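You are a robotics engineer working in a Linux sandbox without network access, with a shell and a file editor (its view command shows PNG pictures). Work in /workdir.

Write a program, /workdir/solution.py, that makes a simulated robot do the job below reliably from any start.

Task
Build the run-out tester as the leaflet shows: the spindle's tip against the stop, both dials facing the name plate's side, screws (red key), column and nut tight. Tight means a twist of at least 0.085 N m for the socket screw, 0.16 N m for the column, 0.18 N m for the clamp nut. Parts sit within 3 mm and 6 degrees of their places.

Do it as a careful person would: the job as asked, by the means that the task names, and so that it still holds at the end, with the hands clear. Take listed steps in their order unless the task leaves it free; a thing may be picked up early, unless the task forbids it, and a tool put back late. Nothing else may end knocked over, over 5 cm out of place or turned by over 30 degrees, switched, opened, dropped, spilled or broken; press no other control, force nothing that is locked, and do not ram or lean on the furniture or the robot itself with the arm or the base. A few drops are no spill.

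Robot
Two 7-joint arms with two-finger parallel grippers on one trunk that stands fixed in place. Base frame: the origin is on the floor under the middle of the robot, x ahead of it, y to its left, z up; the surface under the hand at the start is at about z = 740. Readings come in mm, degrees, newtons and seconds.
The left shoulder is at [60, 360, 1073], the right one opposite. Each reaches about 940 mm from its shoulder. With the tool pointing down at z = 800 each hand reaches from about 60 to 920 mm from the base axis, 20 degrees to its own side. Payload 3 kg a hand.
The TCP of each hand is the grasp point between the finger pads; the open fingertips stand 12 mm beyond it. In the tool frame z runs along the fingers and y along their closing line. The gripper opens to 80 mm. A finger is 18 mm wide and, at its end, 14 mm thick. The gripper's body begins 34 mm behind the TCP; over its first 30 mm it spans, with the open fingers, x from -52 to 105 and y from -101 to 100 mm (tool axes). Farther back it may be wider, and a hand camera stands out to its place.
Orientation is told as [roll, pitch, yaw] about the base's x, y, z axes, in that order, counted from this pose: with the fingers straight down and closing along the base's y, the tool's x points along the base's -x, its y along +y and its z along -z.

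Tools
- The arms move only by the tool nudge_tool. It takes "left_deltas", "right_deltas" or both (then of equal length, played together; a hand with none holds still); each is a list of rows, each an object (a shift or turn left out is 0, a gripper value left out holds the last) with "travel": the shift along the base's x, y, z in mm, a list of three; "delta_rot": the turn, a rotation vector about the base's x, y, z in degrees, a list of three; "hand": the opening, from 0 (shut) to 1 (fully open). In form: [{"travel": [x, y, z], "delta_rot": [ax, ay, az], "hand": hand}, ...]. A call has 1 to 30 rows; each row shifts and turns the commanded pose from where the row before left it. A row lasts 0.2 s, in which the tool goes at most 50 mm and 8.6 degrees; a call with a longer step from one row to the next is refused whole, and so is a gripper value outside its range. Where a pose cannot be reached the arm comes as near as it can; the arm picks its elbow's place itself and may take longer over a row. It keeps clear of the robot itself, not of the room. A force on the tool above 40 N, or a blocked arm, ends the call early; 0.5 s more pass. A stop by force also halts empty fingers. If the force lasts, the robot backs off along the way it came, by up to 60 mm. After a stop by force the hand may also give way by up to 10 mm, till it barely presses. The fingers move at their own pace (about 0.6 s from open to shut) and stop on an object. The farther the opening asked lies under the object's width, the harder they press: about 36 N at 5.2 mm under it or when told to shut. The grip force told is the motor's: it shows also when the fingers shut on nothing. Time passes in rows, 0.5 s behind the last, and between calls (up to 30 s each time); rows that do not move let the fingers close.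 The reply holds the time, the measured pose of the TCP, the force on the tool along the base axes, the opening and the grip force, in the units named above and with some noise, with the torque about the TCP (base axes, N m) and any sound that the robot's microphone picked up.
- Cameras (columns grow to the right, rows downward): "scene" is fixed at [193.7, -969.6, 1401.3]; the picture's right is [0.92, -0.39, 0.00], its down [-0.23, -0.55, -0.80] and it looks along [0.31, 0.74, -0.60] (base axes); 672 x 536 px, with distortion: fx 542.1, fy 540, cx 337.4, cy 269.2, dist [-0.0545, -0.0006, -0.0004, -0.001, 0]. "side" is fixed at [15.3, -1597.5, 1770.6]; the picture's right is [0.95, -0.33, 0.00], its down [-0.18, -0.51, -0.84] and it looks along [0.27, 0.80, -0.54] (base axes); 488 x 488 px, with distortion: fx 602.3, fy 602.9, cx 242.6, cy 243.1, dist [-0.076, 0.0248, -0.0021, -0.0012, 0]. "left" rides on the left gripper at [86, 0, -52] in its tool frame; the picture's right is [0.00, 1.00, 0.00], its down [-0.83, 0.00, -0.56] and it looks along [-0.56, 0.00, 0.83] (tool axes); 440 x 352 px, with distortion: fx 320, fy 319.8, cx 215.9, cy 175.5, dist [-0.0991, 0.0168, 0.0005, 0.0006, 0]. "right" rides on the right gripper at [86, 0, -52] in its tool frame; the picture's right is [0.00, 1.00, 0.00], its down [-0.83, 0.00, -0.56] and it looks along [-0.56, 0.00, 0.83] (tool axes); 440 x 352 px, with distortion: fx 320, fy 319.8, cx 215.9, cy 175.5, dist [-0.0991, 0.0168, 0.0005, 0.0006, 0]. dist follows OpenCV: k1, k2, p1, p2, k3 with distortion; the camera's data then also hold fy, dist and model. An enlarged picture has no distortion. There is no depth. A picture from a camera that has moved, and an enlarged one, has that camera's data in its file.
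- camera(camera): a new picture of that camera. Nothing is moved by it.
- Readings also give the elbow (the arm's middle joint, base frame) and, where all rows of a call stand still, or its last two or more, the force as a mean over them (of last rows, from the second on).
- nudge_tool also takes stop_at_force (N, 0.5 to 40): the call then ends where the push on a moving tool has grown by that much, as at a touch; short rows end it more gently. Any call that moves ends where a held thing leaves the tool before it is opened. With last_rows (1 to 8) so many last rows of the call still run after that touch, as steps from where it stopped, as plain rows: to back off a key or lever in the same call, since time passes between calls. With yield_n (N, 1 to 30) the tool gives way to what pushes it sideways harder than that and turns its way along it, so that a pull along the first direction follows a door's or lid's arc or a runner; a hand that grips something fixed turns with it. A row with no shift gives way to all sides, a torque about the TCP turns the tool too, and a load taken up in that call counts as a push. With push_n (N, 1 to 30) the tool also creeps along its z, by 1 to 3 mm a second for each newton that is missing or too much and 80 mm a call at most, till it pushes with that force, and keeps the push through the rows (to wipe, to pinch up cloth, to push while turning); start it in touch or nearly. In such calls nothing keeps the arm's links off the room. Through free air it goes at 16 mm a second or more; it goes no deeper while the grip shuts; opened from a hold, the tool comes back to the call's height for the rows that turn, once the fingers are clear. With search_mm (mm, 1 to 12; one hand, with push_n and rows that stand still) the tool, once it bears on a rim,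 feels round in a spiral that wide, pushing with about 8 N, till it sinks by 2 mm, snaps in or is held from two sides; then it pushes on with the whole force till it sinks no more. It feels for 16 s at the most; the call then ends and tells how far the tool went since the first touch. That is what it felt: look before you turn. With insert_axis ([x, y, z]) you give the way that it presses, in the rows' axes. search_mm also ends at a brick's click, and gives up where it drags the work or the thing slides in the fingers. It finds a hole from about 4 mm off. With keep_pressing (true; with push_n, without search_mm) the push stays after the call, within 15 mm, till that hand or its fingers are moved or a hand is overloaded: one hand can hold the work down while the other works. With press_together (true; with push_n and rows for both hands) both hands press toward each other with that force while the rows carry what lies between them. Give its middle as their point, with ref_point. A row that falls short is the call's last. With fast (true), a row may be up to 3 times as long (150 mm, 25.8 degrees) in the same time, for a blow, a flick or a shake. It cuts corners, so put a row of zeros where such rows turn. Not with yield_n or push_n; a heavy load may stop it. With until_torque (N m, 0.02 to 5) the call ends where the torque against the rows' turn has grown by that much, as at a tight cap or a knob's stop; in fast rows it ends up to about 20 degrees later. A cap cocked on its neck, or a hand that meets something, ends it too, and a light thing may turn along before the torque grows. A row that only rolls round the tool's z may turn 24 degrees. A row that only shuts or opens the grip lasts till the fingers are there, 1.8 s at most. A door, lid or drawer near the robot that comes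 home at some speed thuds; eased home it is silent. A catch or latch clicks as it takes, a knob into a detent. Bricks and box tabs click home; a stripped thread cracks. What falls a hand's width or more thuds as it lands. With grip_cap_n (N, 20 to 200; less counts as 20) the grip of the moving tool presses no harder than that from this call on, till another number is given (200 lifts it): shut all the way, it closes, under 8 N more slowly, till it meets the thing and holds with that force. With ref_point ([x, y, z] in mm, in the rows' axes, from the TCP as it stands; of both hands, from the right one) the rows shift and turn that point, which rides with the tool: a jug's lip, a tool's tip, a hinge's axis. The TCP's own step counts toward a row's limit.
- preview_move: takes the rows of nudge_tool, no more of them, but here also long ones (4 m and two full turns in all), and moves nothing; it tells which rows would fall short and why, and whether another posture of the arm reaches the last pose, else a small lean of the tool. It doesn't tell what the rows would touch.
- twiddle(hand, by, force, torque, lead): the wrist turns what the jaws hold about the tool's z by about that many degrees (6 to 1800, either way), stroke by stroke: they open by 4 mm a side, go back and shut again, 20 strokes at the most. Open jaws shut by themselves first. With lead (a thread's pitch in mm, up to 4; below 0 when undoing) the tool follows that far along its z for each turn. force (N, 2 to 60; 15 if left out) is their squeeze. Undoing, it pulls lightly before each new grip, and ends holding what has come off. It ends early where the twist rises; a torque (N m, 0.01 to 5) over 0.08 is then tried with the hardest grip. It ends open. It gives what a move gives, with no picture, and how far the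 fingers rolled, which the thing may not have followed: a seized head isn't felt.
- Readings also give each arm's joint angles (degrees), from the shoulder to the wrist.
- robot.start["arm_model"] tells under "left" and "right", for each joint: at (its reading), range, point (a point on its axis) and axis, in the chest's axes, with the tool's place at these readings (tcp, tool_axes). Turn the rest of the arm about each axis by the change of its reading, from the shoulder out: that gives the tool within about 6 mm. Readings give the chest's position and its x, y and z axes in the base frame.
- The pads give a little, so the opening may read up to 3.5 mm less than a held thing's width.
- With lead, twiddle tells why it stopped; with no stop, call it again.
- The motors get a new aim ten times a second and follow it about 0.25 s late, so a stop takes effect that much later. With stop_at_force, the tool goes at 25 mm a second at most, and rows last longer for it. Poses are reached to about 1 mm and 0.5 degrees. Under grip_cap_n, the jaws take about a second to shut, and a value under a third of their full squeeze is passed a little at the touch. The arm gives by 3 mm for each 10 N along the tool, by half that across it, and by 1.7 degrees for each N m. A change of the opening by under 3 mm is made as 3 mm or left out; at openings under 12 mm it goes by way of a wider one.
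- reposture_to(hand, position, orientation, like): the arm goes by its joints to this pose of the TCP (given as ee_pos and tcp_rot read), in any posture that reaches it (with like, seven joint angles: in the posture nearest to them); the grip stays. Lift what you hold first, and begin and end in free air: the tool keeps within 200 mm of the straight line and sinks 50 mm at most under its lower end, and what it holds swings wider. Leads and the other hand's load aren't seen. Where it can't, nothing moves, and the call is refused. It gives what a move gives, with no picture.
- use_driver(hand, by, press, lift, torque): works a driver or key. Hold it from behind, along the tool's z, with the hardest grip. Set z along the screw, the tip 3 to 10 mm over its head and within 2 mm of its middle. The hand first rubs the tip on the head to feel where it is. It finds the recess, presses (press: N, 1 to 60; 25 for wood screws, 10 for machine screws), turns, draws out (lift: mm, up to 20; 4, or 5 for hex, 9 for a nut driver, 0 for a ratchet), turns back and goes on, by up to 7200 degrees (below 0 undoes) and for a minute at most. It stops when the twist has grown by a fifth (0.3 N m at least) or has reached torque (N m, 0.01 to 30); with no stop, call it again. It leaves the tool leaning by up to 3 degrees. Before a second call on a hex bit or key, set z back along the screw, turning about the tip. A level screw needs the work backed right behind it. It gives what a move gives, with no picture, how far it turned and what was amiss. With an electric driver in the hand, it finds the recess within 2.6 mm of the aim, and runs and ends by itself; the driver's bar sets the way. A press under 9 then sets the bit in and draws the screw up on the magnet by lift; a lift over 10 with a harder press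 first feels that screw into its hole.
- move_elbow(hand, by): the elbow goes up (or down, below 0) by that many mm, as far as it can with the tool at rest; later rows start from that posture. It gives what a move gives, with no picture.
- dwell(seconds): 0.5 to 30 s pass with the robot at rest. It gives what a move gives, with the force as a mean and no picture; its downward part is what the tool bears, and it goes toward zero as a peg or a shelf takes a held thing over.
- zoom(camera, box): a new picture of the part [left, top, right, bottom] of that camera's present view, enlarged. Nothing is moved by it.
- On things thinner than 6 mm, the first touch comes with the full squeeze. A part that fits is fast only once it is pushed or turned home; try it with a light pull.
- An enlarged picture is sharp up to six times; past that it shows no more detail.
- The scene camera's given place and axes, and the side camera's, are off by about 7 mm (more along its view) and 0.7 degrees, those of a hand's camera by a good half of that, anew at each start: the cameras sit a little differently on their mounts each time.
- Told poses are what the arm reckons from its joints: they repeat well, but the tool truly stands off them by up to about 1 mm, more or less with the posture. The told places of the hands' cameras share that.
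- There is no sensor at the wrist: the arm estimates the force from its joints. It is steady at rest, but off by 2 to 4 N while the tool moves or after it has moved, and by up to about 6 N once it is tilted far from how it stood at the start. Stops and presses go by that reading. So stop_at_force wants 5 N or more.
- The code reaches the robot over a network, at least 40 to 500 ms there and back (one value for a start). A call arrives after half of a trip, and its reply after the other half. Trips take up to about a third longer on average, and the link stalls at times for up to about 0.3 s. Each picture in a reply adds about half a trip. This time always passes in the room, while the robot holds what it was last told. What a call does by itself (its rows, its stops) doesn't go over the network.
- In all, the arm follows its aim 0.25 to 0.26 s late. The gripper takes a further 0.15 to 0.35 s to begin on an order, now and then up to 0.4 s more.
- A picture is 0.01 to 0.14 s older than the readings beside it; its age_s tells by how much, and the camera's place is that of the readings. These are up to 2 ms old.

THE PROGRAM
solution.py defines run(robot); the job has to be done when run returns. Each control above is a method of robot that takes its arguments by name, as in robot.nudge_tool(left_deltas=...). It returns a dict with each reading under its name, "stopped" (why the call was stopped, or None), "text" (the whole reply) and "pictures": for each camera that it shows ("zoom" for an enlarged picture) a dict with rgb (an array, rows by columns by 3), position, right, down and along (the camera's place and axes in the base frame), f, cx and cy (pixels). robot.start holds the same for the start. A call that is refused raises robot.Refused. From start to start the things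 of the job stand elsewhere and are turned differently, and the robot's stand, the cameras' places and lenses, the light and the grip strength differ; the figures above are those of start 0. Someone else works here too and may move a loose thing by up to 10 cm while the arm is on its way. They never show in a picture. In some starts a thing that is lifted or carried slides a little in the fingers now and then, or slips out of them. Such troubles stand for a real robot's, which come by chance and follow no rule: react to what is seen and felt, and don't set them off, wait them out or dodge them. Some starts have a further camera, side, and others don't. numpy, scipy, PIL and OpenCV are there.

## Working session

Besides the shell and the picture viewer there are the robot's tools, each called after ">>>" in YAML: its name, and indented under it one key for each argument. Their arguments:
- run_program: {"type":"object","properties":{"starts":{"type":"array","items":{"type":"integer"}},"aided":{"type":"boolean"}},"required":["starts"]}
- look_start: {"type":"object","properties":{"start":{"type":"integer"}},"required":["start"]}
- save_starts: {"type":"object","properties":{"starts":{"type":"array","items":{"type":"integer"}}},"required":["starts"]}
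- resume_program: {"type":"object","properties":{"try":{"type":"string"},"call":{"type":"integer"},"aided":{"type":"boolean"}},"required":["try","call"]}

Start 0 reads:
t: 0.0
left_ee_pos: [545.0, 110.5, 1072.7]
left_tcp_rot: [0.0, 0.0, 0.0]
left_contact_force: [0.0, 0.0, 0.0]
left_wrist_torque: [0.0, 0.0, 0.0]
left_grip_width: 80.0
left_finger_force: 0.2
left_joint angles: [21.3, -0.4, 6.0, 118.8, 0.0, 61.6, 27.2]
left_elbow: [130.9, 322.9, 1390.0]
right_ee_pos: [555.9, -383.3, 1028.8]
right_tcp_rot: [0.0, 0.0, 0.0]
right_contact_force: [0.0, 0.0, 0.0]
right_wrist_torque: [0.0, 0.0, 0.0]
right_grip_width: 80.0
right_finger_force: 0.0
right_joint angles: [-3.7, -5.9, 1.0, 132.0, 0.1, 53.8, -2.8]
right_elbow: [110.1, -362.0, 1395.9]
chest position: [-0.1, 0.1, 1073.0]
chest axes: [[1.0, 0.0, 0.0], [0.0, 1.0, 0.0], [0.0, 0.0, 1.0]]
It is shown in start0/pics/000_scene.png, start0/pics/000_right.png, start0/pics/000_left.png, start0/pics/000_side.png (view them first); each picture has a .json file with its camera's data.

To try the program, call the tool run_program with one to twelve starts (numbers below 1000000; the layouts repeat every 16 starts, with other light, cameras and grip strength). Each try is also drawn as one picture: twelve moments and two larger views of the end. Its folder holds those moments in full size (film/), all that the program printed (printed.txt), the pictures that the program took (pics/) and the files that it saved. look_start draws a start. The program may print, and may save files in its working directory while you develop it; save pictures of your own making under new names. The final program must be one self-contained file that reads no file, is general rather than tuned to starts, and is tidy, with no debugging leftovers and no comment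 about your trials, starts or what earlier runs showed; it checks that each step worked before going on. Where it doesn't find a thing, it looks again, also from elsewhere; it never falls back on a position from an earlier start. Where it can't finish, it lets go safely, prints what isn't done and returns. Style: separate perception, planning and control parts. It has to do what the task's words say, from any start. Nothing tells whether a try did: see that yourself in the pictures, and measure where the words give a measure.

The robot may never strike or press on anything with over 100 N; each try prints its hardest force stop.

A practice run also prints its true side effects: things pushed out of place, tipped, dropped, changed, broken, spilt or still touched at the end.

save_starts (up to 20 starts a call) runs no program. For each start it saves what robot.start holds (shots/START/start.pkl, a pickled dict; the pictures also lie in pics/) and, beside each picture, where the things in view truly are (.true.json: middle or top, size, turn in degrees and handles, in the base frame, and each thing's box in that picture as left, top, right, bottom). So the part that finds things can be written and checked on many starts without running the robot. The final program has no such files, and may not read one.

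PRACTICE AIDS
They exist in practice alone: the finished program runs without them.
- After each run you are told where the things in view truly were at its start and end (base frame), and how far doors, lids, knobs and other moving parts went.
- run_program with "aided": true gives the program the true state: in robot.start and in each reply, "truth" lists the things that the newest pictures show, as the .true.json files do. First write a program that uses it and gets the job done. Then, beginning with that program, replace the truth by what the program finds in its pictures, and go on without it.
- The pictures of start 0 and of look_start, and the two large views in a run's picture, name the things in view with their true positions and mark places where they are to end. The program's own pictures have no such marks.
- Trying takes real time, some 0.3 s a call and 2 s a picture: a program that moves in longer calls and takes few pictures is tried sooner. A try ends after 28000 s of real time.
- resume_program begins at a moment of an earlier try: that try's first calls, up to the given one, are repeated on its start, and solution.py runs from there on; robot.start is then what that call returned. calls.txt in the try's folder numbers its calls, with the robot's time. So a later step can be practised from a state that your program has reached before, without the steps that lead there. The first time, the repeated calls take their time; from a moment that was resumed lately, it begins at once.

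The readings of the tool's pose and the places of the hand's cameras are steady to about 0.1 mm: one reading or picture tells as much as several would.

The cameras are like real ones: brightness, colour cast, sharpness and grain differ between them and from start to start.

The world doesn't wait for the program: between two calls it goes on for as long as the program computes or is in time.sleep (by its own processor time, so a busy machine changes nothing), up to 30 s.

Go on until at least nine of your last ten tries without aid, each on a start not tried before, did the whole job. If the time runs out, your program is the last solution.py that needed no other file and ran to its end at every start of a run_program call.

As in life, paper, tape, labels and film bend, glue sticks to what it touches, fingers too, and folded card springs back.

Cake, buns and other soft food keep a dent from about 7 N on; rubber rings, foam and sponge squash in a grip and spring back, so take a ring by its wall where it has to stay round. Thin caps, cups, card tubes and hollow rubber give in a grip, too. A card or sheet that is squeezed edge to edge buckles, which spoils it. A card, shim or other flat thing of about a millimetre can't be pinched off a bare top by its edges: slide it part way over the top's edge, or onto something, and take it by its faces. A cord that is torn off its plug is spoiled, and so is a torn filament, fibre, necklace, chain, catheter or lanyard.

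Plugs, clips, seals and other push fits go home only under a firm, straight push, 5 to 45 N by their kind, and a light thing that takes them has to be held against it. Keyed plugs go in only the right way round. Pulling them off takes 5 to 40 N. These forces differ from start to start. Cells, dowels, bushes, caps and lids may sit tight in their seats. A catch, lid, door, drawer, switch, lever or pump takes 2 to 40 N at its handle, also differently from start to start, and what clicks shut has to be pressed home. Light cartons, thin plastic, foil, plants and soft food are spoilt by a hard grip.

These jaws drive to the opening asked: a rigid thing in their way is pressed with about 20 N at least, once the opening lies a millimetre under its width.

```bash
cd /workdir; ls -laR . | head -50; cat start0/pics/*.json; nproc; free -g; python3 -c "import numpy, scipy, cv2, PIL; print(numpy.__version__, scipy.__version__, cv2.__version__, PIL.__version__)"; python3 --version; pip list 2>/dev/null
```

```text
.:
total 16
drwxr-xr-x  4 agent agent 4096 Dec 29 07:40 .
drwxr-xr-x 22 root  root  4096 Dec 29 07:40 ..
drwxr-xr-x  2 agent agent 4096 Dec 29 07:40 pics
drwxr-xr-x  3 agent agent 4096 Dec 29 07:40 start0

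./pics:
total 8
drwxr-xr-x 2 agent agent 4096 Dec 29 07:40 .
drwxr-xr-x 4 agent agent 4096 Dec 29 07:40 ..

./start0:
total 12
drwxr-xr-x 3 agent agent 4096 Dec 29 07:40 .
drwxr-xr-x 4 agent agent 4096 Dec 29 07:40 ..
drwxr-xr-x 2 agent agent 4096 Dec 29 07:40 pics

./start0/pics:
total 1308
drwxr-xr-x 2 agent agent   4096 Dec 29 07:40 .
drwxr-xr-x 3 agent agent   4096 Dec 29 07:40 ..
-rw-r--r-- 1 agent agent    271 Jan  1  1970 000_left.json
-rw-r--r-- 1 agent agent 227723 Jan  1  1970 000_left.png
-rw-r--r-- 1 agent agent    269 Jan  1  1970 000_right.json
-rw-r--r-- 1 agent agent 191030 Jan  1  1970 000_right.png
-rw-r--r-- 1 agent agent    277 Jan  1  1970 000_scene.json
-rw-r--r-- 1 agent agent 582207 Jan  1  1970 000_scene.png
-rw-r--r-- 1 agent agent    274 Jan  1  1970 000_side.json
-rw-r--r-- 1 agent agent 304988 Jan  1  1970 000_side.png
{"position": [458.0, 110.7, 1124.7], "right": [-0.0018, 1.0, 0.0009], "down": [0.8269, 0.0009, 0.5623], "along": [0.5623, 0.0018, -0.8269], "f": 320.0, "cx": 215.9, "cy": 175.5, "fy": 319.8, "dist": [-0.0991, 0.0168, 0.0005, 0.0006, 0], "model": "radial", "age_s": 0.045}{"position": [469.3, -382.7, 1080.0], "right": [-0.0013, 1.0, 0.001], "down": [0.827, 0.0005, 0.5622], "along": [0.5622, 0.0016, -0.827], "f": 320.0, "cx": 215.9, "cy": 175.5, "fy": 319.8, "dist": [-0.0991, 0.0168, 0.0005, 0.0006, 0], "model": "radial", "age_s": 0.047}{"position": [193.7, -969.6, 1401.3], "right": [0.9216, -0.3882, 0.0], "down": [-0.2316, -0.5497, -0.8026], "along": [0.3116, 0.7397, -0.5965], "f": 542.1, "cx": 337.4, "cy": 269.2, "fy": 540.0, "dist": [-0.0545, -0.0006, -0.0004, -0.001, 0], "model": "radial", "age_s": 0.076}{"position": [15.3, -1597.5, 1770.6], "right": [0.9454, -0.3258, 0.0], "down": [-0.1753, -0.5085, -0.843], "along": [0.2747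, 0.797, -0.5379], "f": 602.3, "cx": 242.6, "cy": 243.1, "fy": 602.9, "dist": [-0.076, 0.0248, -0.0021, -0.0012, 0], "model": "radial", "age_s": 0.084}2
               total        used        free      shared  buff/cache   available
Mem:               3           0           3           0           0           3
Swap:              0           0           0
2.3.5 1.16.1 4.12.0 12.3.0
Python 3.13.15
```

View /workdir/start0/pics/000_scene.png

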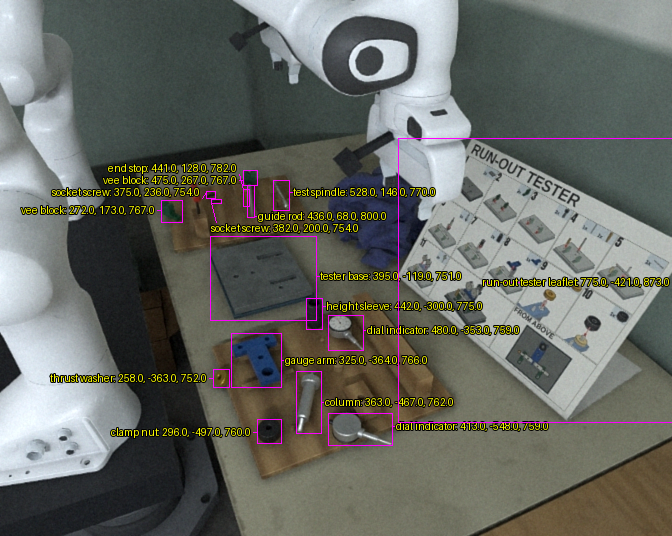

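View /workdir/start0/pics/000_right.png

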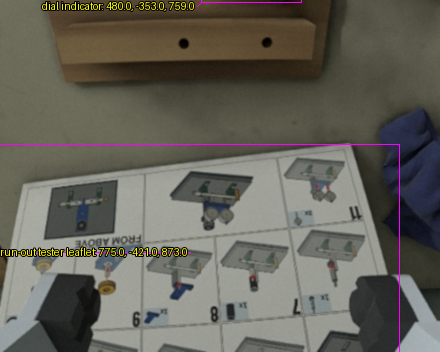

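View /workdir/start0/pics/000_left.png

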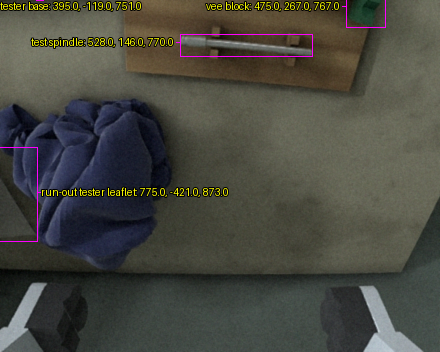

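View /workdir/start0/pics/000_side.png

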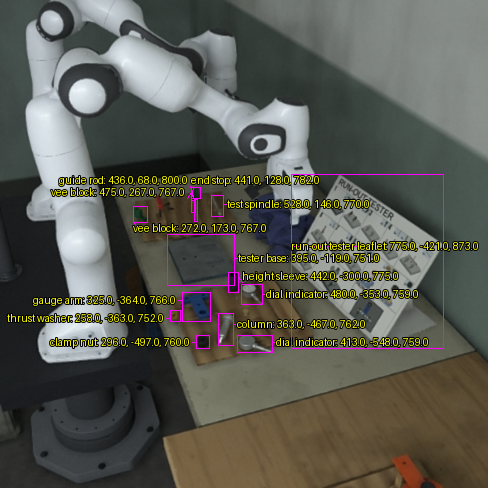

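>>> save_starts:
  starts: [0,1,2,3,4,5,6,7,8,9,10,11,12,13,14,15]

```text
shots/0: start.pkl, pics/000_scene.true.json, pics/000_right.true.json, pics/000_left.true.json, pics/000_side.true.json
shots/1: start.pkl, pics/000_scene.true.json, pics/000_right.true.json, pics/000_left.true.json, pics/000_side.true.json
shots/2: start.pkl, pics/000_scene.true.json, pics/000_right.true.json, pics/000_left.true.json, pics/000_side.true.json
shots/3: start.pkl, pics/000_scene.true.json, pics/000_right.true.json, pics/000_left.true.json, pics/000_side.true.json
shots/4: start.pkl, pics/000_scene.true.json, pics/000_right.true.json, pics/000_left.true.json, pics/000_side.true.json
shots/5: start.pkl, pics/000_scene.true.json, pics/000_right.true.json, pics/000_left.true.json, pics/000_side.true.json
shots/6: start.pkl, pics/000_scene.true.json, pics/000_right.true.json, pics/000_left.true.json, pics/000_side.true.json
shots/7: start.pkl, pics/000_scene.true.json, pics/000_right.true.json, pics/000_left.true.json, pics/000_side.true.json
shots/8: start.pkl, pics/000_scene.true.json, pics/000_right.true.json, pics/000_left.true.json, pics/000_side.true.json
shots/9: start.pkl, pics/000_scene.true.json, pics/000_right.true.json, pics/000_left.true.json, pics/000_side.true.json
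shots/10: start.pkl, pics/000_scene.true.json, pics/000_right.true.json, pics/000_left.true.json, pics/000_side.true.json
shots/11: start.pkl, pics/000_scene.true.json, pics/000_right.true.json, pics/000_left.true.json, pics/000_side.true.json
shots/12: start.pkl, pics/000_scene.true.json, pics/000_right.true.json, pics/000_left.true.json, pics/000_side.true.json
shots/13: start.pkl, pics/000_scene.true.json, pics/000_right.true.json, pics/000_left.true.json, pics/000_side.true.json
shots/14: start.pkl, pics/000_scene.true.json, pics/000_right.true.json, pics/000_left.true.json, pics/000_side.true.json
shots/15: start.pkl, pics/000_scene.true.json, pics/000_right.true.json, pics/000_left.true.json, pics/000_side.true.json
```

```bash
cd /workdir; ls -R shots | head -40; cat shots/0/pics/*scene.true.json
```

```text
shots:
0
1
10
11
12
13
14
15
2
3
4
5
6
7
8
9

shots/0:
pics
start.pkl

shots/0/pics:
000_left.json
000_left.png
000_left.true.json
000_right.json
000_right.png
000_right.true.json
000_scene.json
000_scene.png
000_scene.true.json
000_side.json
000_side.png
000_side.true.json

shots/1:
pics
start.pkl

{"time_s": 0.0, "things": [{"name": "tester base", "centre": [395.0, -119.0, 751.0], "size": [208.0, 158.0, 22.0], "yaw": 90.0, "tilt": 0, "foot_top_z": [740.0, 762.0], "box": [210, 236, 316, 320]}, {"name": "vee block", "centre": [475.0, 267.0, 767.0], "size": [14.0, 53.0, 34.0], "yaw": -101.0, "tilt": 0, "foot_top_z": [750.0, 784.0], "box": [243, 170, 257, 185]}, {"name": "vee block", "centre": [272.0, 173.0, 767.0], "size": [14.0, 53.0, 34.0], "yaw": 28.0, "tilt": 0, "foot_top_z": [750.0, 784.0], "box": [161, 200, 182, 222]}, {"name": "end stop", "centre": [441.0, 128.0, 782.0], "size": [12.0, 12.0, 52.0], "yaw": -95.0, "tilt": 0, "foot_top_z": [756.0, 808.0],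 "box": [243, 189, 249, 206]}, {"name": "guide rod", "centre": [436.0, 68.0, 800.0], "size": [8.0, 8.0, 100.0], "yaw": -95.0, "tilt": 0, "foot_top_z": [750.0, 850.0], "box": [247, 185, 254, 217]}, {"name": "test spindle", "centre": [528.0, 146.0, 770.0], "size": [12.0, 12.0, 140.0], "yaw": 172.0, "tilt": 90, "foot_top_z": [764.0, 776.0], "box": [273, 180, 289, 210]}, {"name": "height sleeve", "centre": [442.0, -300.0, 775.0], "size": [28.0, 28.0, 50.0], "yaw": 127.0, "tilt": 0, "foot_top_z": [750.0, 800.0], "box": [306, 298, 322, 329]}, {"name": "gauge arm", "centre": [325.0, -364.0, 766.0], "size": [72.0, 96.0, 12.0], "yaw": -179.0, "tilt": 0, "foot_top_z": [760.0, 772.0], "box": [231, 333, 281, 387]}, {"name": "thrust washer", "centre": [258.0, -363.0, 752.0], "size": [28.0, 28.0, 8.0], "yaw": 160.0, "tilt": 42, "foot_top_z": [738.0, 767.0], "box": [213, 369, 229, 387]}, {"name": "dial indicator", "centre": [480.0, -353.0, 759.0], "size": [42.0, 18.0, 96.0], "yaw": 11.0, "tilt": 90, "foot_top_z": [750.0, 768.0], "box": [328, 315, 363, 350]}, {"name": "dial indicator", "centre": [413.0, -548.0, 759.0], "size": [42.0, 18.0, 96.0], "yaw": -137.0, "tilt": 90, "foot_top_z": [750.0, 768.0], "box": [328, 413, 392, 445]}, {"name": "socket screw", "centre": [375.0, 236.0, 754.0], "size": [10.0, 10.0, 22.0], "yaw": 131.0, "tilt": 81, "foot_top_z": [746.0, 762.0], "box": [206, 191, 215, 198]}, {"name": "socket screw", "centre": [382.0, 200.0, 754.0], "size": [10.0, 10.0, 22.0], "yaw": 50.0, "tilt": 81, "foot_top_z": [746.0, 762.0], "box": [211, 199, 221, 203]}, {"name": "column", "centre": [363.0, -467.0, 762.0], "size": [28.0, 28.0, 106.0], "yaw": 143.0, "tilt": 95, "foot_top_z": [737.0, 786.0], "box": [296, 371, 321, 433]}, {"name": "clamp nut", "centre": [296.0, -497.0, 760.0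], "size": [32.0, 32.0, 20.0], "yaw": 92.0, "tilt": 0, "foot_top_z": [750.0, 770.0], "box": [257, 419, 281, 443]}, {"name": "run-out tester leaflet", "centre": [775.0, -421.0, 873.0], "size": [420.0, 193.0, 265.0], "yaw": -81.0, "tilt": 0, "foot_top_z": [740.0, 1005.0], "box": [398, 138, 681, 422]}]}
```

```bash
cd /workdir; python3 -c "
import pickle, json, glob
s=pickle.load(open('shots/0/start.pkl','rb'))
for k,v in s.items():
    if k!='pictures': print(k, v)
for k,v in s['pictures'].items(): print(k, {a:(b if a!='rgb' else b.shape) for a,b in v.items()})
for i in range(16):
    s=pickle.load(open(f'shots/{i}/start.pkl','rb'))
    print('---',i, s['left_ee_pos'], s['right_ee_pos'], s['chest position'], list(s['pictures']), s['pictures']['scene']['position'], s['pictures']['scene']['rgb'].shape, s['pictures']['left']['rgb'].shape, s['pictures']['left']['f'])
    th={}
    for f in glob.glob(f'shots/{i}/pics/*.true.json'):
        for t in json.load(open(f))['things']:
            th[(t['name'],tuple(t['centre']))]=t
    for k,t in sorted(th.items()): print('   ',t['name'],t['centre'],t['size'],t['yaw'],t['tilt'], {a:b for a,b in t.items() if a not in ('name','centre','size','yaw','tilt','foot_top_z','box')} or '')
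"
```

```text
stopped None
text t: 0.0
left_ee_pos: [545.0, 110.5, 1072.7]
left_tcp_rot: [0.0, 0.0, 0.0]
left_contact_force: [0.0, 0.0, 0.0]
left_wrist_torque: [0.0, 0.0, 0.0]
left_grip_width: 80.0
left_finger_force: 0.2
left_joint angles: [21.3, -0.4, 6.0, 118.8, 0.0, 61.6, 27.2]
left_elbow: [130.9, 322.9, 1390.0]
right_ee_pos: [555.9, -383.3, 1028.8]
right_tcp_rot: [0.0, 0.0, 0.0]
right_contact_force: [0.0, 0.0, 0.0]
right_wrist_torque: [0.0, 0.0, 0.0]
right_grip_width: 80.0
right_finger_force: 0.0
right_joint angles: [-3.7, -5.9, 1.0, 132.0, 0.1, 53.8, -2.8]
right_elbow: [110.1, -362.0, 1395.9]
chest position: [-0.1, 0.1, 1073.0]
chest axes: [[1.0, 0.0, 0.0], [0.0, 1.0, 0.0], [0.0, 0.0, 1.0]]
t 0.0
left_ee_pos [545.0, 110.5, 1072.7]
left_tcp_rot [0.0, 0.0, 0.0]
left_contact_force [0.0, 0.0, 0.0]
left_wrist_torque [0.0, 0.0, 0.0]
left_grip_width 80.0
left_finger_force 0.2
left_joint angles [21.3, -0.4, 6.0, 118.8, 0.0, 61.6, 27.2]
left_elbow [130.9, 322.9, 1390.0]
right_ee_pos [555.9, -383.3, 1028.8]
right_tcp_rot [0.0, 0.0, 0.0]
right_contact_force [0.0, 0.0, 0.0]
right_wrist_torque [0.0, 0.0, 0.0]
right_grip_width 80.0
right_finger_force 0.0
right_joint angles [-3.7, -5.9, 1.0, 132.0, 0.1, 53.8, -2.8]
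right_elbow [110.1, -362.0, 1395.9]
chest position [-0.1, 0.1, 1073.0]
chest axes [[1.0, 0.0, 0.0], [0.0, 1.0, 0.0], [0.0, 0.0, 1.0]]
arm_model {'left': {'at': [21.25, -0.4, 5.95, 118.78, 0.04, 61.61, 27.2], 'range': [[-164.0, 164.0], [-99.0, 99.0], [-164.0, 164.0], [6.0, 174.0], [-164.0, 164.0], [-33.0, 179.0], [-209.0, 119.0]], 'point': [[60.0, 360.0, 0.0], [60.0, 360.0, 0.0], [58.0, 360.8, 316.0], [131.3, 323.1, 316.6], [466.7, 150.8, 206.6], [466.7, 150.8, 206.6], [545.0, 110.6, 99.6]], 'axis': [[0.0, 0.0, -1.0], [0.3625, 0.932, 0.0], [0.0065, -0.0025, -1.0], [0.4572, 0.8894, 0.0007], [-0.7826, 0.4019, 0.4753], [0.4568, 0.8895, 0.0], [-0.0002, 0.0001, 1.0]], 'slides': [False, False, False, False, False, False, False], 'tcp': [545.0, 110.6, -0.4], 'tool_axes': [[-1.0, -0.0004, -0.0002], [-0.0004, 1.0, -0.0001], [0.0002, -0.0001, -1.0]]}, 'right': {'at': [-3.71, -5.87, 0.99, 132.04, 0.14, 53.82, -2.81], 'range': [[-164.0, 164.0], [-99.0, 99.0], [-164.0, 164.0], [6.0, 174.0], [-164.0, 164.0], [-33.0, 179.0], [-209.0, 119.0]], 'point': [[60.0, -360.0, 0.0], [60.0, -360.0, 0.0], [27.8, -357.9, 314.3], [109.7, -361.8, 322.8], [468.0, -379.1, 162.7], [468.0, -379.1, 162.7], [555.9, -383.4, 55.7]], 'axis': [[0.0, 0.0, 1.0], [0.0648, 0.9979, 0.0], [-0.1021, 0.0066, 0.9948], [0.0476, 0.9989, -0.0018], [0.8063, -0.0394, -0.5902], [0.049, 0.9988, 0.0002], [0.0002, 0.0002, -1.0]], 'slides': [False, False, False, False, False, False, False], 'tcp': [555.9, -383.4, -44.3], 'tool_axes': [[-1.0, 0.0, -0.0002], [0.0, 1.0, 0.0002], [0.0002, 0.0002, -1.0]]}}
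scene {'position': array([ 193.7, -969.6, 1401.3]), 'right': array([ 0.9216, -0.3882,  0.    ]), 'down': array([-0.2316, -0.5497, -0.8026]), 'along': array([ 0.3116,  0.7397, -0.5965]), 'f': 542.1, 'cx': 337.4, 'cy': 269.2, 'fy': 540.0, 'dist': array([-0.0545, -0.0006, -0.0004, -0.001 ,  0.    ]), 'model': 'radial', 'age_s': 0.076, 'rgb': (536, 672, 3)}
right {'position': array([ 469.3, -382.7, 1080. ]), 'right': array([-0.0013,  1.    ,  0.001 ]), 'down': array([8.270e-01, 5.000e-04, 5.622e-01]), 'along': array([ 0.5622,  0.0016, -0.827 ]), 'f': 320.0, 'cx': 215.9, 'cy': 175.5, 'fy': 319.8, 'dist': array([-0.0991,  0.0168,  0.0005,  0.0006,  0.    ]), 'model': 'radial', 'age_s': 0.047, 'rgb': (352, 440, 3)}
left {'position': array([ 458. ,  110.7, 1124.7]), 'right': array([-1.8e-03,  1.0e+00,  9.0e-04]), 'down': array([0.8269, 0.0009, 0.5623]), 'along': array([ 0.5623,  0.0018, -0.8269]), 'f': 320.0, 'cx': 215.9, 'cy': 175.5, 'fy': 319.8, 'dist': array([-0.0991,  0.0168,  0.0005,  0.0006,  0.    ]), 'model': 'radial', 'age_s': 0.045, 'rgb': (352, 440, 3)}
side {'position': array([   15.3, -1597.5,  1770.6]), 'right': array([ 0.9454, -0.3258,  0.    ]), 'down': array([-0.1753, -0.5085, -0.843 ]), 'along': array([ 0.2747,  0.797 , -0.5379]), 'f': 602.3, 'cx': 242.6, 'cy': 243.1, 'fy': 602.9, 'dist': array([-0.076 ,  0.0248, -0.0021, -0.0012,  0.    ]), 'model': 'radial', 'age_s': 0.084, 'rgb': (488, 488, 3)}
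--- 0 [545.0, 110.5, 1072.7] [555.9, -383.3, 1028.8] [-0.1, 0.1, 1073.0] ['scene', 'right', 'left', 'side'] [ 193.7 -969.6 1401.3] (536, 672, 3) (352, 440, 3) 320.0
    clamp nut [296.0, -497.0, 760.0] [32.0, 32.0, 20.0] 92.0 0 
    column [363.0, -467.0, 762.0] [28.0, 28.0, 106.0] 143.0 95 
    dial indicator [413.0, -548.0, 759.0] [42.0, 18.0, 96.0] -137.0 90 
    dial indicator [480.0, -353.0, 759.0] [42.0, 18.0, 96.0] 11.0 90 
    end stop [441.0, 128.0, 782.0] [12.0, 12.0, 52.0] -95.0 0 
    gauge arm [325.0, -364.0, 766.0] [72.0, 96.0, 12.0] -179.0 0 
    guide rod [436.0, 68.0, 800.0] [8.0, 8.0, 100.0] -95.0 0 
    height sleeve [442.0, -300.0, 775.0] [28.0, 28.0, 50.0] 127.0 0 
    run-out tester leaflet [775.0, -421.0, 873.0] [420.0, 193.0, 265.0] -81.0 0 
    socket screw [375.0, 236.0, 754.0] [10.0, 10.0, 22.0] 131.0 81 
    socket screw [382.0, 200.0, 754.0] [10.0, 10.0, 22.0] 50.0 81 
    test spindle [528.0, 146.0, 770.0] [12.0, 12.0, 140.0] 172.0 90 
    tester base [395.0, -119.0, 751.0] [208.0, 158.0, 22.0] 90.0 0 
    thrust washer [258.0, -363.0, 752.0] [28.0, 28.0, 8.0] 160.0 42 
    vee block [272.0, 173.0, 767.0] [14.0, 53.0, 34.0] 28.0 0 
    vee block [475.0, 267.0, 767.0] [14.0, 53.0, 34.0] -101.0 0 
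--- 1 [524.4, 353.3, 1023.6] [524.4, -172.3, 1015.2] [0.0, -0.0, 1073.1] ['scene', 'right', 'left', 'side'] [ 814.7  581.7 1603.3] (536, 672, 3) (352, 440, 3) 320.0
    clamp nut [301.0, -278.0, 760.0] [32.0, 32.0, 20.0] 13.0 0 
    column [457.0, -291.0, 761.0] [28.0, 28.0, 106.0] 16.0 95 
    dial indicator [382.0, -360.0, 759.0] [42.0, 18.0, 96.0] 75.0 90 
    dial indicator [558.0, -311.0, 759.0] [42.0, 18.0, 96.0] 19.0 90 
    end stop [443.0, 352.0, 782.0] [12.0, 12.0, 52.0] -83.0 0 
    gauge arm [330.0, -166.0, 766.0] [72.0, 96.0, 12.0] 172.0 0 
    guide rod [450.0, 293.0, 800.0] [8.0, 8.0, 100.0] -83.0 0 
    height sleeve [457.0, -179.0, 775.0] [28.0, 28.0, 50.0] -130.0 0 
    red tee key [336.0, 278.0, 806.0] [66.0, 15.0, 112.0] -83.0 0 
    socket screw [331.0, 425.0, 754.0] [10.0, 10.0, 22.0] -159.0 81 
    socket screw [384.0, 391.0, 754.0] [10.0, 10.0, 22.0] 97.0 81 
    test spindle [524.0, 388.0, 770.0] [12.0, 12.0, 140.0] 53.0 90 
    tester base [414.0, 79.0, 751.0] [208.0, 158.0, 22.0] -13.0 0 
    thrust washer [370.0, -162.0, 754.0] [28.0, 28.0, 8.0] 21.0 0 
    vee block [249.0, 464.0, 767.0] [14.0, 53.0, 34.0] 17.0 0 
    vee block [263.0, 369.0, 767.0] [14.0, 53.0, 34.0] -160.0 0 
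--- 2 [523.1, 319.1, 1013.9] [591.8, -170.6, 1025.1] [0.0, 0.0, 1072.9] ['scene', 'right', 'left', 'side'] [ 151.2 -712.2 1502.1] (536, 672, 3) (352, 440, 3) 320.0
    clamp nut [289.0, -316.0, 760.0] [32.0, 32.0, 20.0] -51.0 0 
    column [487.0, -414.0, 756.0] [28.0, 28.0, 106.0] -145.0 104 
    dial indicator [436.0, -400.0, 761.0] [42.0, 18.0, 96.0] 46.0 104 
    dial indicator [595.0, -347.0, 758.0] [42.0, 18.0, 96.0] 178.0 83 
    end stop [430.0, 291.0, 782.0] [12.0, 12.0, 52.0] -91.0 0 
    gauge arm [322.0, -213.0, 766.0] [72.0, 96.0, 12.0] 180.0 0 
    guide rod [429.0, 231.0, 800.0] [8.0, 8.0, 100.0] -91.0 0 
    height sleeve [566.0, -176.0, 775.0] [28.0, 28.0, 50.0] -130.0 0 
    red tee key [314.0, 232.0, 806.0] [66.0, 15.0, 112.0] -91.0 0 
    socket screw [443.0, 431.0, 754.0] [10.0, 10.0, 22.0] 105.0 81 
    socket screw [474.0, 384.0, 754.0] [10.0, 10.0, 22.0] 72.0 81 
    test spindle [515.0, 315.0, 770.0] [12.0, 12.0, 140.0] 38.0 90 
    tester base [450.0, 22.0, 751.0] [208.0, 158.0, 22.0] 127.0 0 
    thrust washer [257.0, -133.0, 751.0] [28.0, 28.0, 8.0] 114.0 36 
    vee block [380.0, 380.0, 767.0] [14.0, 53.0, 34.0] -25.0 0 
    vee block [593.0, 346.0, 747.0] [14.0, 53.0, 34.0] 23.0 90 
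--- 3 [581.3, 316.0, 1091.0] [501.2, -216.1, 1010.8] [0.1, -0.1, 1072.9] ['scene', 'right', 'left', 'side'] [   8.2  768.5 1407.9] (536, 672, 3) (352, 440, 3) 320.0
    clamp nut [329.0, -468.0, 760.0] [32.0, 32.0, 20.0] 158.0 0 
    column [401.0, -426.0, 761.0] [28.0, 28.0, 106.0] -12.0 95 
    dial indicator [495.0, -267.0, 759.0] [42.0, 18.0, 96.0] 51.0 90 
    dial indicator [544.0, -444.0, 759.0] [42.0, 18.0, 96.0] 41.0 90 
    end stop [442.0, 242.0, 782.0] [12.0, 12.0, 52.0] -93.0 0 
    gauge arm [343.0, -288.0, 766.0] [72.0, 96.0, 12.0] -175.0 0 
    gauge board [440.0, -334.0, 768.0] [270.0, 310.0, 56.0] -85.0 0 
    guide rod [439.0, 182.0, 800.0] [8.0, 8.0, 100.0] -93.0 0 
    height sleeve [530.0, -156.0, 754.0] [28.0, 28.0, 50.0] -176.0 90 
    socket screw [421.0, 352.0, 754.0] [10.0, 10.0, 22.0] 169.0 81 
    socket screw [489.0, 291.0, 754.0] [10.0, 10.0, 22.0] 3.0 81 
    test spindle [528.0, 263.0, 770.0] [12.0, 12.0, 140.0] 40.0 90 
    tester base [383.0, -37.0, 751.0] [208.0, 158.0, 22.0] 88.0 0 
    thrust washer [388.0, -371.0, 754.0] [28.0, 28.0, 8.0] -95.0 0 
    vee block [285.0, 228.0, 767.0] [14.0, 53.0, 34.0] -16.0 0 
    vee block [468.0, 422.0, 763.0] [14.0, 53.0, 34.0] -154.0 13 
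--- 4 [465.1, 327.4, 1050.9] [613.0, -146.6, 1055.3] [0.1, -0.0, 1072.9] ['scene', 'right', 'left', 'side'] [ 149.  -676.3 1495.1] (536, 672, 3) (352, 440, 3) 320.0
    clamp nut [341.0, -365.0, 760.0] [32.0, 32.0, 20.0] 141.0 0 
    column [407.0, -390.0, 756.0] [28.0, 28.0, 106.0] -66.0 104 
    dial indicator [285.0, -132.0, 749.0] [42.0, 18.0, 96.0] 144.0 90 
    dial indicator [667.0, -95.0, 749.0] [42.0, 18.0, 96.0] 46.0 90 
    end stop [505.0, 336.0, 782.0] [12.0, 12.0, 52.0] -87.0 0 
    gauge arm [399.0, -188.0, 766.0] [72.0, 96.0, 12.0] 177.0 0 
    guide rod [509.0, 277.0, 800.0] [8.0, 8.0, 100.0] -87.0 0 
    height sleeve [528.0, -274.0, 775.0] [28.0, 28.0, 50.0] -147.0 0 
    red tee key [394.0, 270.0, 806.0] [66.0, 15.0, 112.0] -87.0 0 
    socket screw [431.0, 450.0, 754.0] [10.0, 10.0, 22.0] 108.0 81 
    socket screw [481.0, 410.0, 754.0] [10.0, 10.0, 22.0] -137.0 81 
    test spindle [589.0, 367.0, 770.0] [12.0, 12.0, 140.0] 49.0 90 
    tester base [451.0, 73.0, 751.0] [208.0, 158.0, 22.0] 9.0 0 
    thrust washer [494.0, -82.0, 744.0] [28.0, 28.0, 8.0] -156.0 0 
    vee block [308.0, 297.0, 757.0] [14.0, 53.0, 34.0] 4.0 0 
    vee block [359.0, 392.0, 767.0] [14.0, 53.0, 34.0] 3.0 0 
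--- 5 [488.6, 236.4, 1057.8] [513.6, -149.4, 1050.3] [-0.1, -0.3, 1073.0] ['scene', 'right', 'left', 'side'] [ 174.8 -648.6 1577.3] (536, 672, 3) (352, 440, 3) 320.0
    clamp nut [305.0, -379.0, 754.0] [32.0, 32.0, 20.0] 123.0 34 
    column [478.0, -311.0, 807.0] [28.0, 28.0, 106.0] -90.0 0 
    dial indicator [427.0, -274.0, 759.0] [42.0, 18.0, 96.0] -21.0 90 
    dial indicator [538.0, -350.0, 759.0] [42.0, 18.0, 96.0] -155.0 90 
    end stop [471.0, 347.0, 782.0] [12.0, 12.0, 52.0] -93.0 0 
    gauge arm [366.0, -178.0, 766.0] [72.0, 96.0, 12.0] -180.0 0 
    guide rod [468.0, 287.0, 800.0] [8.0, 8.0, 100.0] -93.0 0 
    height sleeve [436.0, -410.0, 754.0] [28.0, 28.0, 50.0] 4.0 90 
    red tee key [353.0, 292.0, 806.0] [66.0, 15.0, 112.0] -93.0 0 
    socket screw [524.0, 462.0, 754.0] [10.0, 10.0, 22.0] 86.0 81 
    socket screw [525.0, 430.0, 754.0] [10.0, 10.0, 22.0] 1.0 81 
    test spindle [557.0, 367.0, 770.0] [12.0, 12.0, 140.0] 39.0 90 
    tester base [425.0, 64.0, 751.0] [208.0, 158.0, 22.0] -59.0 0 
    thrust washer [490.0, -106.0, 754.0] [28.0, 28.0, 8.0] -95.0 0 
    vee block [339.0, 422.0, 767.0] [14.0, 53.0, 34.0] 3.0 0 
    vee block [356.0, 503.0, 767.0] [14.0, 53.0, 34.0] -55.0 0 
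--- 6 [585.1, 239.5, 1030.6] [566.1, -192.2, 1092.0] [-0.1, 0.1, 1073.0] ['scene', 'right', 'left', 'side'] [ 109.3 -677.4 1567. ] (536, 672, 3) (352, 440, 3) 320.0
    clamp nut [386.0, -385.0, 760.0] [32.0, 32.0, 20.0] -22.0 0 
    column [563.0, -435.0, 761.0] [28.0, 28.0, 106.0] -122.0 96 
    dial indicator [359.0, -254.0, 760.0] [42.0, 18.0, 96.0] 114.0 65 
    dial indicator [686.0, -302.0, 756.0] [42.0, 18.0, 96.0] 105.0 79 
    end stop [542.0, 299.0, 782.0] [12.0, 12.0, 52.0] -83.0 0 
    gauge arm [423.0, -260.0, 766.0] [72.0, 96.0, 12.0] 180.0 0 
    guide rod [549.0, 239.0, 800.0] [8.0, 8.0, 100.0] -83.0 0 
    height sleeve [483.0, -406.0, 775.0] [28.0, 28.0, 50.0] -61.0 0 
    red tee key [435.0, 225.0, 806.0] [66.0, 15.0, 112.0] -83.0 0 
    socket screw [470.0, 326.0, 754.0] [10.0, 10.0, 22.0] -163.0 81 
    socket screw [574.0, 392.0, 754.0] [10.0, 10.0, 22.0] 134.0 81 
    test spindle [623.0, 334.0, 770.0] [12.0, 12.0, 140.0] -174.0 90 
    tester base [561.0, -5.0, 751.0] [208.0, 158.0, 22.0] -175.0 0 
    thrust washer [370.0, -134.0, 744.0] [28.0, 28.0, 8.0] 105.0 0 
    vee block [389.0, 191.0, 767.0] [14.0, 53.0, 34.0] 57.0 0 
    vee block [539.0, 463.0, 767.0] [14.0, 53.0, 34.0] 18.0 25 
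--- 7 [573.8, 221.3, 996.9] [492.6, -146.9, 995.0] [-0.1, -0.1, 1072.9] ['scene', 'right', 'left', 'side'] [  77.3 -664.6 1494.9] (536, 672, 3) (352, 440, 3) 320.0
    clamp nut [591.0, -334.0, 760.0] [32.0, 32.0, 20.0] 111.0 0 
    column [688.0, -348.0, 761.0] [28.0, 28.0, 106.0] 155.0 95 
    dial indicator [500.0, -321.0, 759.0] [42.0, 18.0, 96.0] 31.0 90 
    dial indicator [532.0, -370.0, 759.0] [42.0, 18.0, 96.0] -39.0 90 
    end stop [639.0, 333.0, 782.0] [12.0, 12.0, 52.0] -93.0 0 
    gauge arm [524.0, -193.0, 766.0] [72.0, 96.0, 12.0] 178.0 0 
    guide rod [636.0, 273.0, 800.0] [8.0, 8.0, 100.0] -93.0 0 
    height sleeve [456.0, -370.0, 775.0] [28.0, 28.0, 50.0] -82.0 0 
    red tee key [521.0, 279.0, 806.0] [66.0, 15.0, 112.0] -93.0 0 
    socket screw [588.0, 428.0, 754.0] [10.0, 10.0, 22.0] -165.0 81 
    test spindle [725.0, 354.0, 770.0] [12.0, 12.0, 140.0] 43.0 90 
    tester base [579.0, 47.0, 751.0] [208.0, 158.0, 22.0] -95.0 0 
    thrust washer [657.0, -258.0, 754.0] [28.0, 28.0, 8.0] 22.0 0 
    vee block [465.0, 305.0, 767.0] [14.0, 53.0, 34.0] 2.0 0 
    vee block [530.0, 408.0, 767.0] [14.0, 53.0, 34.0] -58.0 0 
    vee board [616.0, 360.0, 770.0] [270.0, 310.0, 60.0] -93.0 0 
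--- 8 [473.2, 239.1, 1029.9] [501.1, -178.3, 1017.0] [0.0, -0.1, 1072.9] ['scene', 'right', 'left', 'side'] [ 177.9 -698.3 1446.7] (536, 672, 3) (352, 440, 3) 320.0
    clamp nut [425.0, -360.0, 760.0] [32.0, 32.0, 20.0] -90.0 0 
    column [501.0, -350.0, 761.0] [28.0, 28.0, 106.0] 143.0 95 
    dial indicator [375.0, -236.0, 764.0] [42.0, 18.0, 96.0] 82.0 62 
    dial indicator [714.0, -276.0, 749.0] [42.0, 18.0, 96.0] 35.0 90 
    end stop [541.0, 284.0, 782.0] [12.0, 12.0, 52.0] -97.0 0 
    gauge arm [424.0, -226.0, 766.0] [72.0, 96.0, 12.0] -179.0 0 
    guide rod [534.0, 225.0, 800.0] [8.0, 8.0, 100.0] -97.0 0 
    height sleeve [684.0, -331.0, 765.0] [28.0, 28.0, 50.0] 112.0 0 
    red tee key [420.0, 238.0, 806.0] [66.0, 15.0, 112.0] -97.0 0 
    socket screw [506.0, 364.0, 754.0] [10.0, 10.0, 22.0] -129.0 81 
    socket screw [514.0, 332.0, 754.0] [10.0, 10.0, 22.0] -33.0 81 
    test spindle [628.0, 299.0, 770.0] [12.0, 12.0, 140.0] 35.0 90 
    tester base [527.0, -5.0, 751.0] [208.0, 158.0, 22.0] 99.0 0 
    thrust washer [347.0, -364.0, 749.0] [28.0, 28.0, 8.0] -56.0 22 
    vee block [352.0, 289.0, 765.0] [14.0, 53.0, 34.0] 55.0 20 
    vee block [608.0, 386.0, 767.0] [14.0, 53.0, 34.0] -1.0 0 
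--- 9 [485.5, 233.7, 1068.6] [539.9, -218.7, 1017.0] [0.0, 0.0, 1073.0] ['scene', 'right', 'left', 'side'] [  82.2 -726.3 1509.2] (536, 672, 3) (352, 440, 3) 320.0
    clamp nut [356.0, -319.0, 760.0] [32.0, 32.0, 20.0] 91.0 0 
    column [471.0, -305.0, 761.0] [28.0, 28.0, 106.0] 103.0 95 
    dial indicator [525.0, -130.0, 759.0] [42.0, 18.0, 96.0] -80.0 90 
    dial indicator [649.0, -205.0, 759.0] [42.0, 18.0, 96.0] 16.0 90 
    end stop [566.0, 343.0, 782.0] [12.0, 12.0, 52.0] -89.0 0 
    gauge arm [402.0, -196.0, 766.0] [72.0, 96.0, 12.0] 179.0 0 
    guide rod [567.0, 283.0, 800.0] [8.0, 8.0, 100.0] -89.0 0 
    height sleeve [380.0, -379.0, 775.0] [28.0, 28.0, 50.0] 48.0 0 
    red tee key [452.0, 280.0, 806.0] [66.0, 15.0, 112.0] -89.0 0 
    socket screw [500.0, 376.0, 754.0] [10.0, 10.0, 22.0] 178.0 81 
    socket screw [502.0, 413.0, 754.0] [10.0, 10.0, 22.0] -88.0 81 
    test spindle [650.0, 370.0, 770.0] [12.0, 12.0, 140.0] 44.0 90 
    tester base [510.0, 56.0, 751.0] [208.0, 158.0, 22.0] -12.0 0 
    thrust washer [414.0, -281.0, 754.0] [28.0, 28.0, 8.0] 109.0 0 
    vee block [421.0, 398.0, 767.0] [14.0, 53.0, 34.0] 89.0 0 
    vee block [491.0, 501.0, 767.0] [14.0, 53.0, 34.0] -177.0 0 
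--- 10 [493.7, 180.2, 1007.3] [550.6, -289.2, 1037.8] [0.1, 0.1, 1073.0] ['scene', 'right', 'left', 'side'] [ 216.7 -892.  1476. ] (536, 672, 3) (352, 440, 3) 320.0
    clamp nut [360.0, -397.0, 760.0] [32.0, 32.0, 20.0] -57.0 0 
    column [476.0, -426.0, 761.0] [28.0, 28.0, 106.0] 17.0 95 
    dial indicator [273.0, -154.0, 749.0] [42.0, 18.0, 96.0] 149.0 90 
    dial indicator [457.0, -392.0, 764.0] [42.0, 18.0, 96.0] 18.0 75 
    end stop [432.0, 248.0, 782.0] [12.0, 12.0, 52.0] -87.0 0 
    gauge arm [317.0, -289.0, 766.0] [72.0, 96.0, 12.0] 176.0 0 
    guide rod [435.0, 188.0, 800.0] [8.0, 8.0, 100.0] -87.0 0 
    height sleeve [274.0, -370.0, 775.0] [28.0, 28.0, 50.0] -44.0 0 
    red tee key [320.0, 182.0, 806.0] [66.0, 15.0, 112.0] -87.0 0 
    socket screw [350.0, 289.0, 754.0] [10.0, 10.0, 22.0] -115.0 81 
    socket screw [446.0, 387.0, 754.0] [10.0, 10.0, 22.0] 31.0 81 
    test spindle [516.0, 278.0, 770.0] [12.0, 12.0, 140.0] 109.0 90 
    tester base [437.0, -49.0, 751.0] [208.0, 158.0, 22.0] -146.0 0 
    thrust washer [421.0, -479.0, 754.0] [28.0, 28.0, 8.0] 44.0 0 
    vee block [367.0, 374.0, 767.0] [14.0, 53.0, 34.0] -74.0 0 
    vee block [578.0, 308.0, 763.0] [14.0, 53.0, 34.0] 78.0 14 
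--- 11 [503.3, 261.8, 1066.0] [665.6, -213.9, 1028.2] [-0.1, 0.2, 1073.2] ['scene', 'right', 'left', 'side'] [ 215.6 -794.9 1415.2] (536, 672, 3) (352, 440, 3) 320.0
    clamp nut [368.0, -270.0, 760.0] [32.0, 32.0, 20.0] 158.0 0 
    column [391.0, -332.0, 761.0] [28.0, 28.0, 106.0] 20.0 95 
    dial indicator [257.0, -389.0, 749.0] [42.0, 18.0, 96.0] -113.0 90 
    dial indicator [478.0, -297.0, 759.0] [42.0, 18.0, 96.0] 177.0 90 
    end stop [434.0, 333.0, 782.0] [12.0, 12.0, 52.0] -89.0 0 
    gauge arm [314.0, -164.0, 766.0] [72.0, 96.0, 12.0] 179.0 0 
    guide rod [435.0, 273.0, 800.0] [8.0, 8.0, 100.0] -89.0 0 
    height sleeve [486.0, -388.0, 754.0] [28.0, 28.0, 50.0] -1.0 90 
    red tee key [320.0, 271.0, 806.0] [66.0, 15.0, 112.0] -89.0 0 
    run-out tester leaflet [768.0, -233.0, 873.0] [420.0, 193.0, 265.0] -74.0 0 
    socket screw [455.0, 422.0, 754.0] [10.0, 10.0, 22.0] 131.0 81 
    test spindle [519.0, 359.0, 770.0] [12.0, 12.0, 140.0] 43.0 90 
    tester base [444.0, 46.0, 751.0] [208.0, 158.0, 22.0] -163.0 0 
    thrust washer [508.0, -97.0, 754.0] [28.0, 28.0, 8.0] 103.0 0 
    vee block [261.0, 524.0, 747.0] [14.0, 53.0, 34.0] -32.0 90 
    vee block [396.0, 515.0, 762.0] [14.0, 53.0, 34.0] 175.0 12 
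--- 12 [521.3, 308.4, 1016.6] [502.8, -220.5, 1035.1] [-0.1, 0.0, 1072.9] ['scene', 'right', 'left', 'side'] [ 145.8 -794.7 1438.4] (536, 672, 3) (352, 440, 3) 320.0
    clamp nut [389.0, -351.0, 760.0] [32.0, 32.0, 20.0] 13.0 0 
    column [404.0, -479.0, 751.0] [28.0, 28.0, 106.0] -58.0 95 
    dial indicator [593.0, -152.0, 763.0] [42.0, 18.0, 96.0] -107.0 112 
    dial indicator [595.0, -327.0, 759.0] [42.0, 18.0, 96.0] -16.0 90 
    end stop [478.0, 277.0, 782.0] [12.0, 12.0, 52.0] -87.0 0 
    gauge arm [354.0, -225.0, 766.0] [72.0, 96.0, 12.0] 179.0 0 
    guide rod [481.0, 217.0, 800.0] [8.0, 8.0, 100.0] -87.0 0 
    height sleeve [485.0, -115.0, 754.0] [28.0, 28.0, 50.0] 3.0 90 
    red tee key [366.0, 211.0, 806.0] [66.0, 15.0, 112.0] -87.0 0 
    socket screw [502.0, 350.0, 754.0] [10.0, 10.0, 22.0] 159.0 81 
    socket screw [527.0, 397.0, 754.0] [10.0, 10.0, 22.0] -20.0 81 
    test spindle [561.0, 307.0, 770.0] [12.0, 12.0, 140.0] 37.0 90 
    tester base [449.0, 22.0, 751.0] [208.0, 158.0, 22.0] -12.0 0 
    thrust washer [513.0, -243.0, 754.0] [28.0, 28.0, 8.0] 43.0 0 
    vee block [542.0, 437.0, 767.0] [14.0, 53.0, 34.0] -69.0 0 
    vee block [621.0, 354.0, 763.0] [14.0, 53.0, 34.0] 53.0 15 
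--- 13 [472.4, 280.0, 1065.4] [661.4, -185.3, 1091.0] [0.0, 0.0, 1073.0] ['scene', 'right', 'left', 'side'] [ 349.7 -883.9 1407.8] (536, 672, 3) (352, 440, 3) 320.0
    clamp nut [330.0, -376.0, 760.0] [32.0, 32.0, 20.0] -23.0 0 
    column [530.0, -481.0, 751.0] [28.0, 28.0, 106.0] 93.0 95 
    dial indicator [475.0, -352.0, 759.0] [42.0, 18.0, 96.0] 17.0 90 
    dial indicator [621.0, -309.0, 749.0] [42.0, 18.0, 96.0] 171.0 90 
    end stop [435.0, 297.0, 782.0] [12.0, 12.0, 52.0] -95.0 0 
    gauge arm [340.0, -206.0, 766.0] [72.0, 96.0, 12.0] 176.0 0 
    guide rod [429.0, 238.0, 800.0] [8.0, 8.0, 100.0] -95.0 0 
    height sleeve [471.0, -198.0, 775.0] [28.0, 28.0, 50.0] -26.0 0 
    red tee key [315.0, 249.0, 806.0] [66.0, 15.0, 112.0] -95.0 0 
    socket screw [467.0, 409.0, 754.0] [10.0, 10.0, 22.0] 179.0 81 
    socket screw [517.0, 457.0, 744.0] [10.0, 10.0, 22.0] -83.0 81 
    test spindle [522.0, 314.0, 770.0] [12.0, 12.0, 140.0] 33.0 90 
    tester base [457.0, 20.0, 751.0] [208.0, 158.0, 22.0] -14.0 0 
    thrust washer [445.0, -422.0, 744.0] [28.0, 28.0, 8.0] 79.0 0 
    vee block [387.0, 460.0, 767.0] [14.0, 53.0, 34.0] -147.0 0 
    vee block [479.0, 357.0, 767.0] [14.0, 53.0, 34.0] 167.0 0 
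--- 14 [535.5, 291.7, 1020.8] [571.6, -204.2, 1080.8] [-0.0, -0.1, 1073.1] ['scene', 'right', 'left', 'side'] [  -76.5 -1018.8  1705.2] (536, 672, 3) (352, 440, 3) 320.0
    clamp nut [377.0, -372.0, 760.0] [32.0, 32.0, 20.0] 146.0 0 
    column [583.0, -424.0, 761.0] [28.0, 28.0, 106.0] 68.0 95 
    dial indicator [438.0, -401.0, 759.0] [42.0, 18.0, 96.0] 109.0 90 
    dial indicator [512.0, -432.0, 756.0] [42.0, 18.0, 96.0] -168.0 101 
    end stop [549.0, 294.0, 782.0] [12.0, 12.0, 52.0] -88.0 0 
    gauge arm [439.0, -233.0, 766.0] [72.0, 96.0, 12.0] 176.0 0 
    guide rod [551.0, 235.0, 800.0] [8.0, 8.0, 100.0] -88.0 0 
    height sleeve [683.0, -272.0, 775.0] [28.0, 28.0, 50.0] -84.0 0 
    red tee key [436.0, 230.0, 806.0] [66.0, 15.0, 112.0] -88.0 0 
    socket screw [474.0, 441.0, 754.0] [10.0, 10.0, 22.0] 37.0 81 
    socket screw [527.0, 361.0, 754.0] [10.0, 10.0, 22.0] -137.0 81 
    test spindle [633.0, 323.0, 770.0] [12.0, 12.0, 140.0] 17.0 90 
    tester base [528.0, 27.0, 751.0] [208.0, 158.0, 22.0] -69.0 0 
    thrust washer [546.0, -170.0, 754.0] [28.0, 28.0, 8.0] -80.0 0 
    vee block [372.0, 422.0, 767.0] [14.0, 53.0, 34.0] -110.0 0 
    vee block [505.0, 475.0, 762.0] [14.0, 53.0, 34.0] -180.0 13 
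--- 15 [591.0, 250.2, 1036.8] [460.9, -232.9, 1028.1] [-0.0, 0.0, 1073.1] ['scene', 'right', 'left', 'side'] [   87.7 -1098.8  1718.5] (536, 672, 3) (352, 440, 3) 320.0
    clamp nut [343.0, -469.0, 755.0] [32.0, 32.0, 20.0] -44.0 35 
    column [445.0, -451.0, 759.0] [28.0, 28.0, 106.0] -173.0 90 
    dial indicator [279.0, -157.0, 749.0] [42.0, 18.0, 96.0] 110.0 90 
    dial indicator [563.0, -460.0, 759.0] [42.0, 18.0, 96.0] -116.0 90 
    end stop [492.0, 222.0, 782.0] [12.0, 12.0, 52.0] -88.0 0 
    gauge arm [371.0, -271.0, 766.0] [72.0, 96.0, 12.0] 176.0 0 
    gauge board [460.0, -330.0, 768.0] [270.0, 310.0, 56.0] -94.0 0 
    guide rod [495.0, 162.0, 800.0] [8.0, 8.0, 100.0] -88.0 0 
    height sleeve [599.0, -327.0, 775.0] [28.0, 28.0, 50.0] 146.0 0 
    socket screw [522.0, 400.0, 744.0] [10.0, 10.0, 22.0] 22.0 81 
    socket screw [530.0, 336.0, 754.0] [10.0, 10.0, 22.0] 86.0 81 
    test spindle [576.0, 250.0, 770.0] [12.0, 12.0, 140.0] 45.0 90 
    tester base [485.0, -37.0, 751.0] [208.0, 158.0, 22.0] 141.0 0 
    thrust washer [605.0, -404.0, 754.0] [28.0, 28.0, 8.0] -65.0 0 
    vee block [303.0, 360.0, 767.0] [14.0, 53.0, 34.0] -139.0 0 
    vee block [402.0, 296.0, 767.0] [14.0, 53.0, 34.0] -157.0 0 
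```

```bash
cd /workdir; cat > solution.py <<'E'
def run(robot):
    for box in ([390,130,672,430],[410,150,540,280],[500,180,650,310],[400,220,530,340],[490,260,630,400],[200,225,325,325],[150,160,310,255],[210,290,400,460]):
        r=robot.zoom(camera='scene',box=box)
        print(r['text'][:300]); print({k:(v if k!='rgb' else v.shape) for k,v in r['pictures']['zoom'].items()})
    for box in ([0,140,400,352],[30,165,150,260],[150,155,290,245],[270,140,380,235]):
        r=robot.zoom(camera='right',box=box)
        print({k:(v if k!='rgb' else v.shape) for k,v in r['pictures']['zoom'].items()})
    r=robot.nudge_tool(left_deltas=[{'travel':[0,0,1]}])
    print(r['text']); print(r.keys(), r['pictures'].keys())
    print(dir(robot))
E
```

```text
(no output)
```

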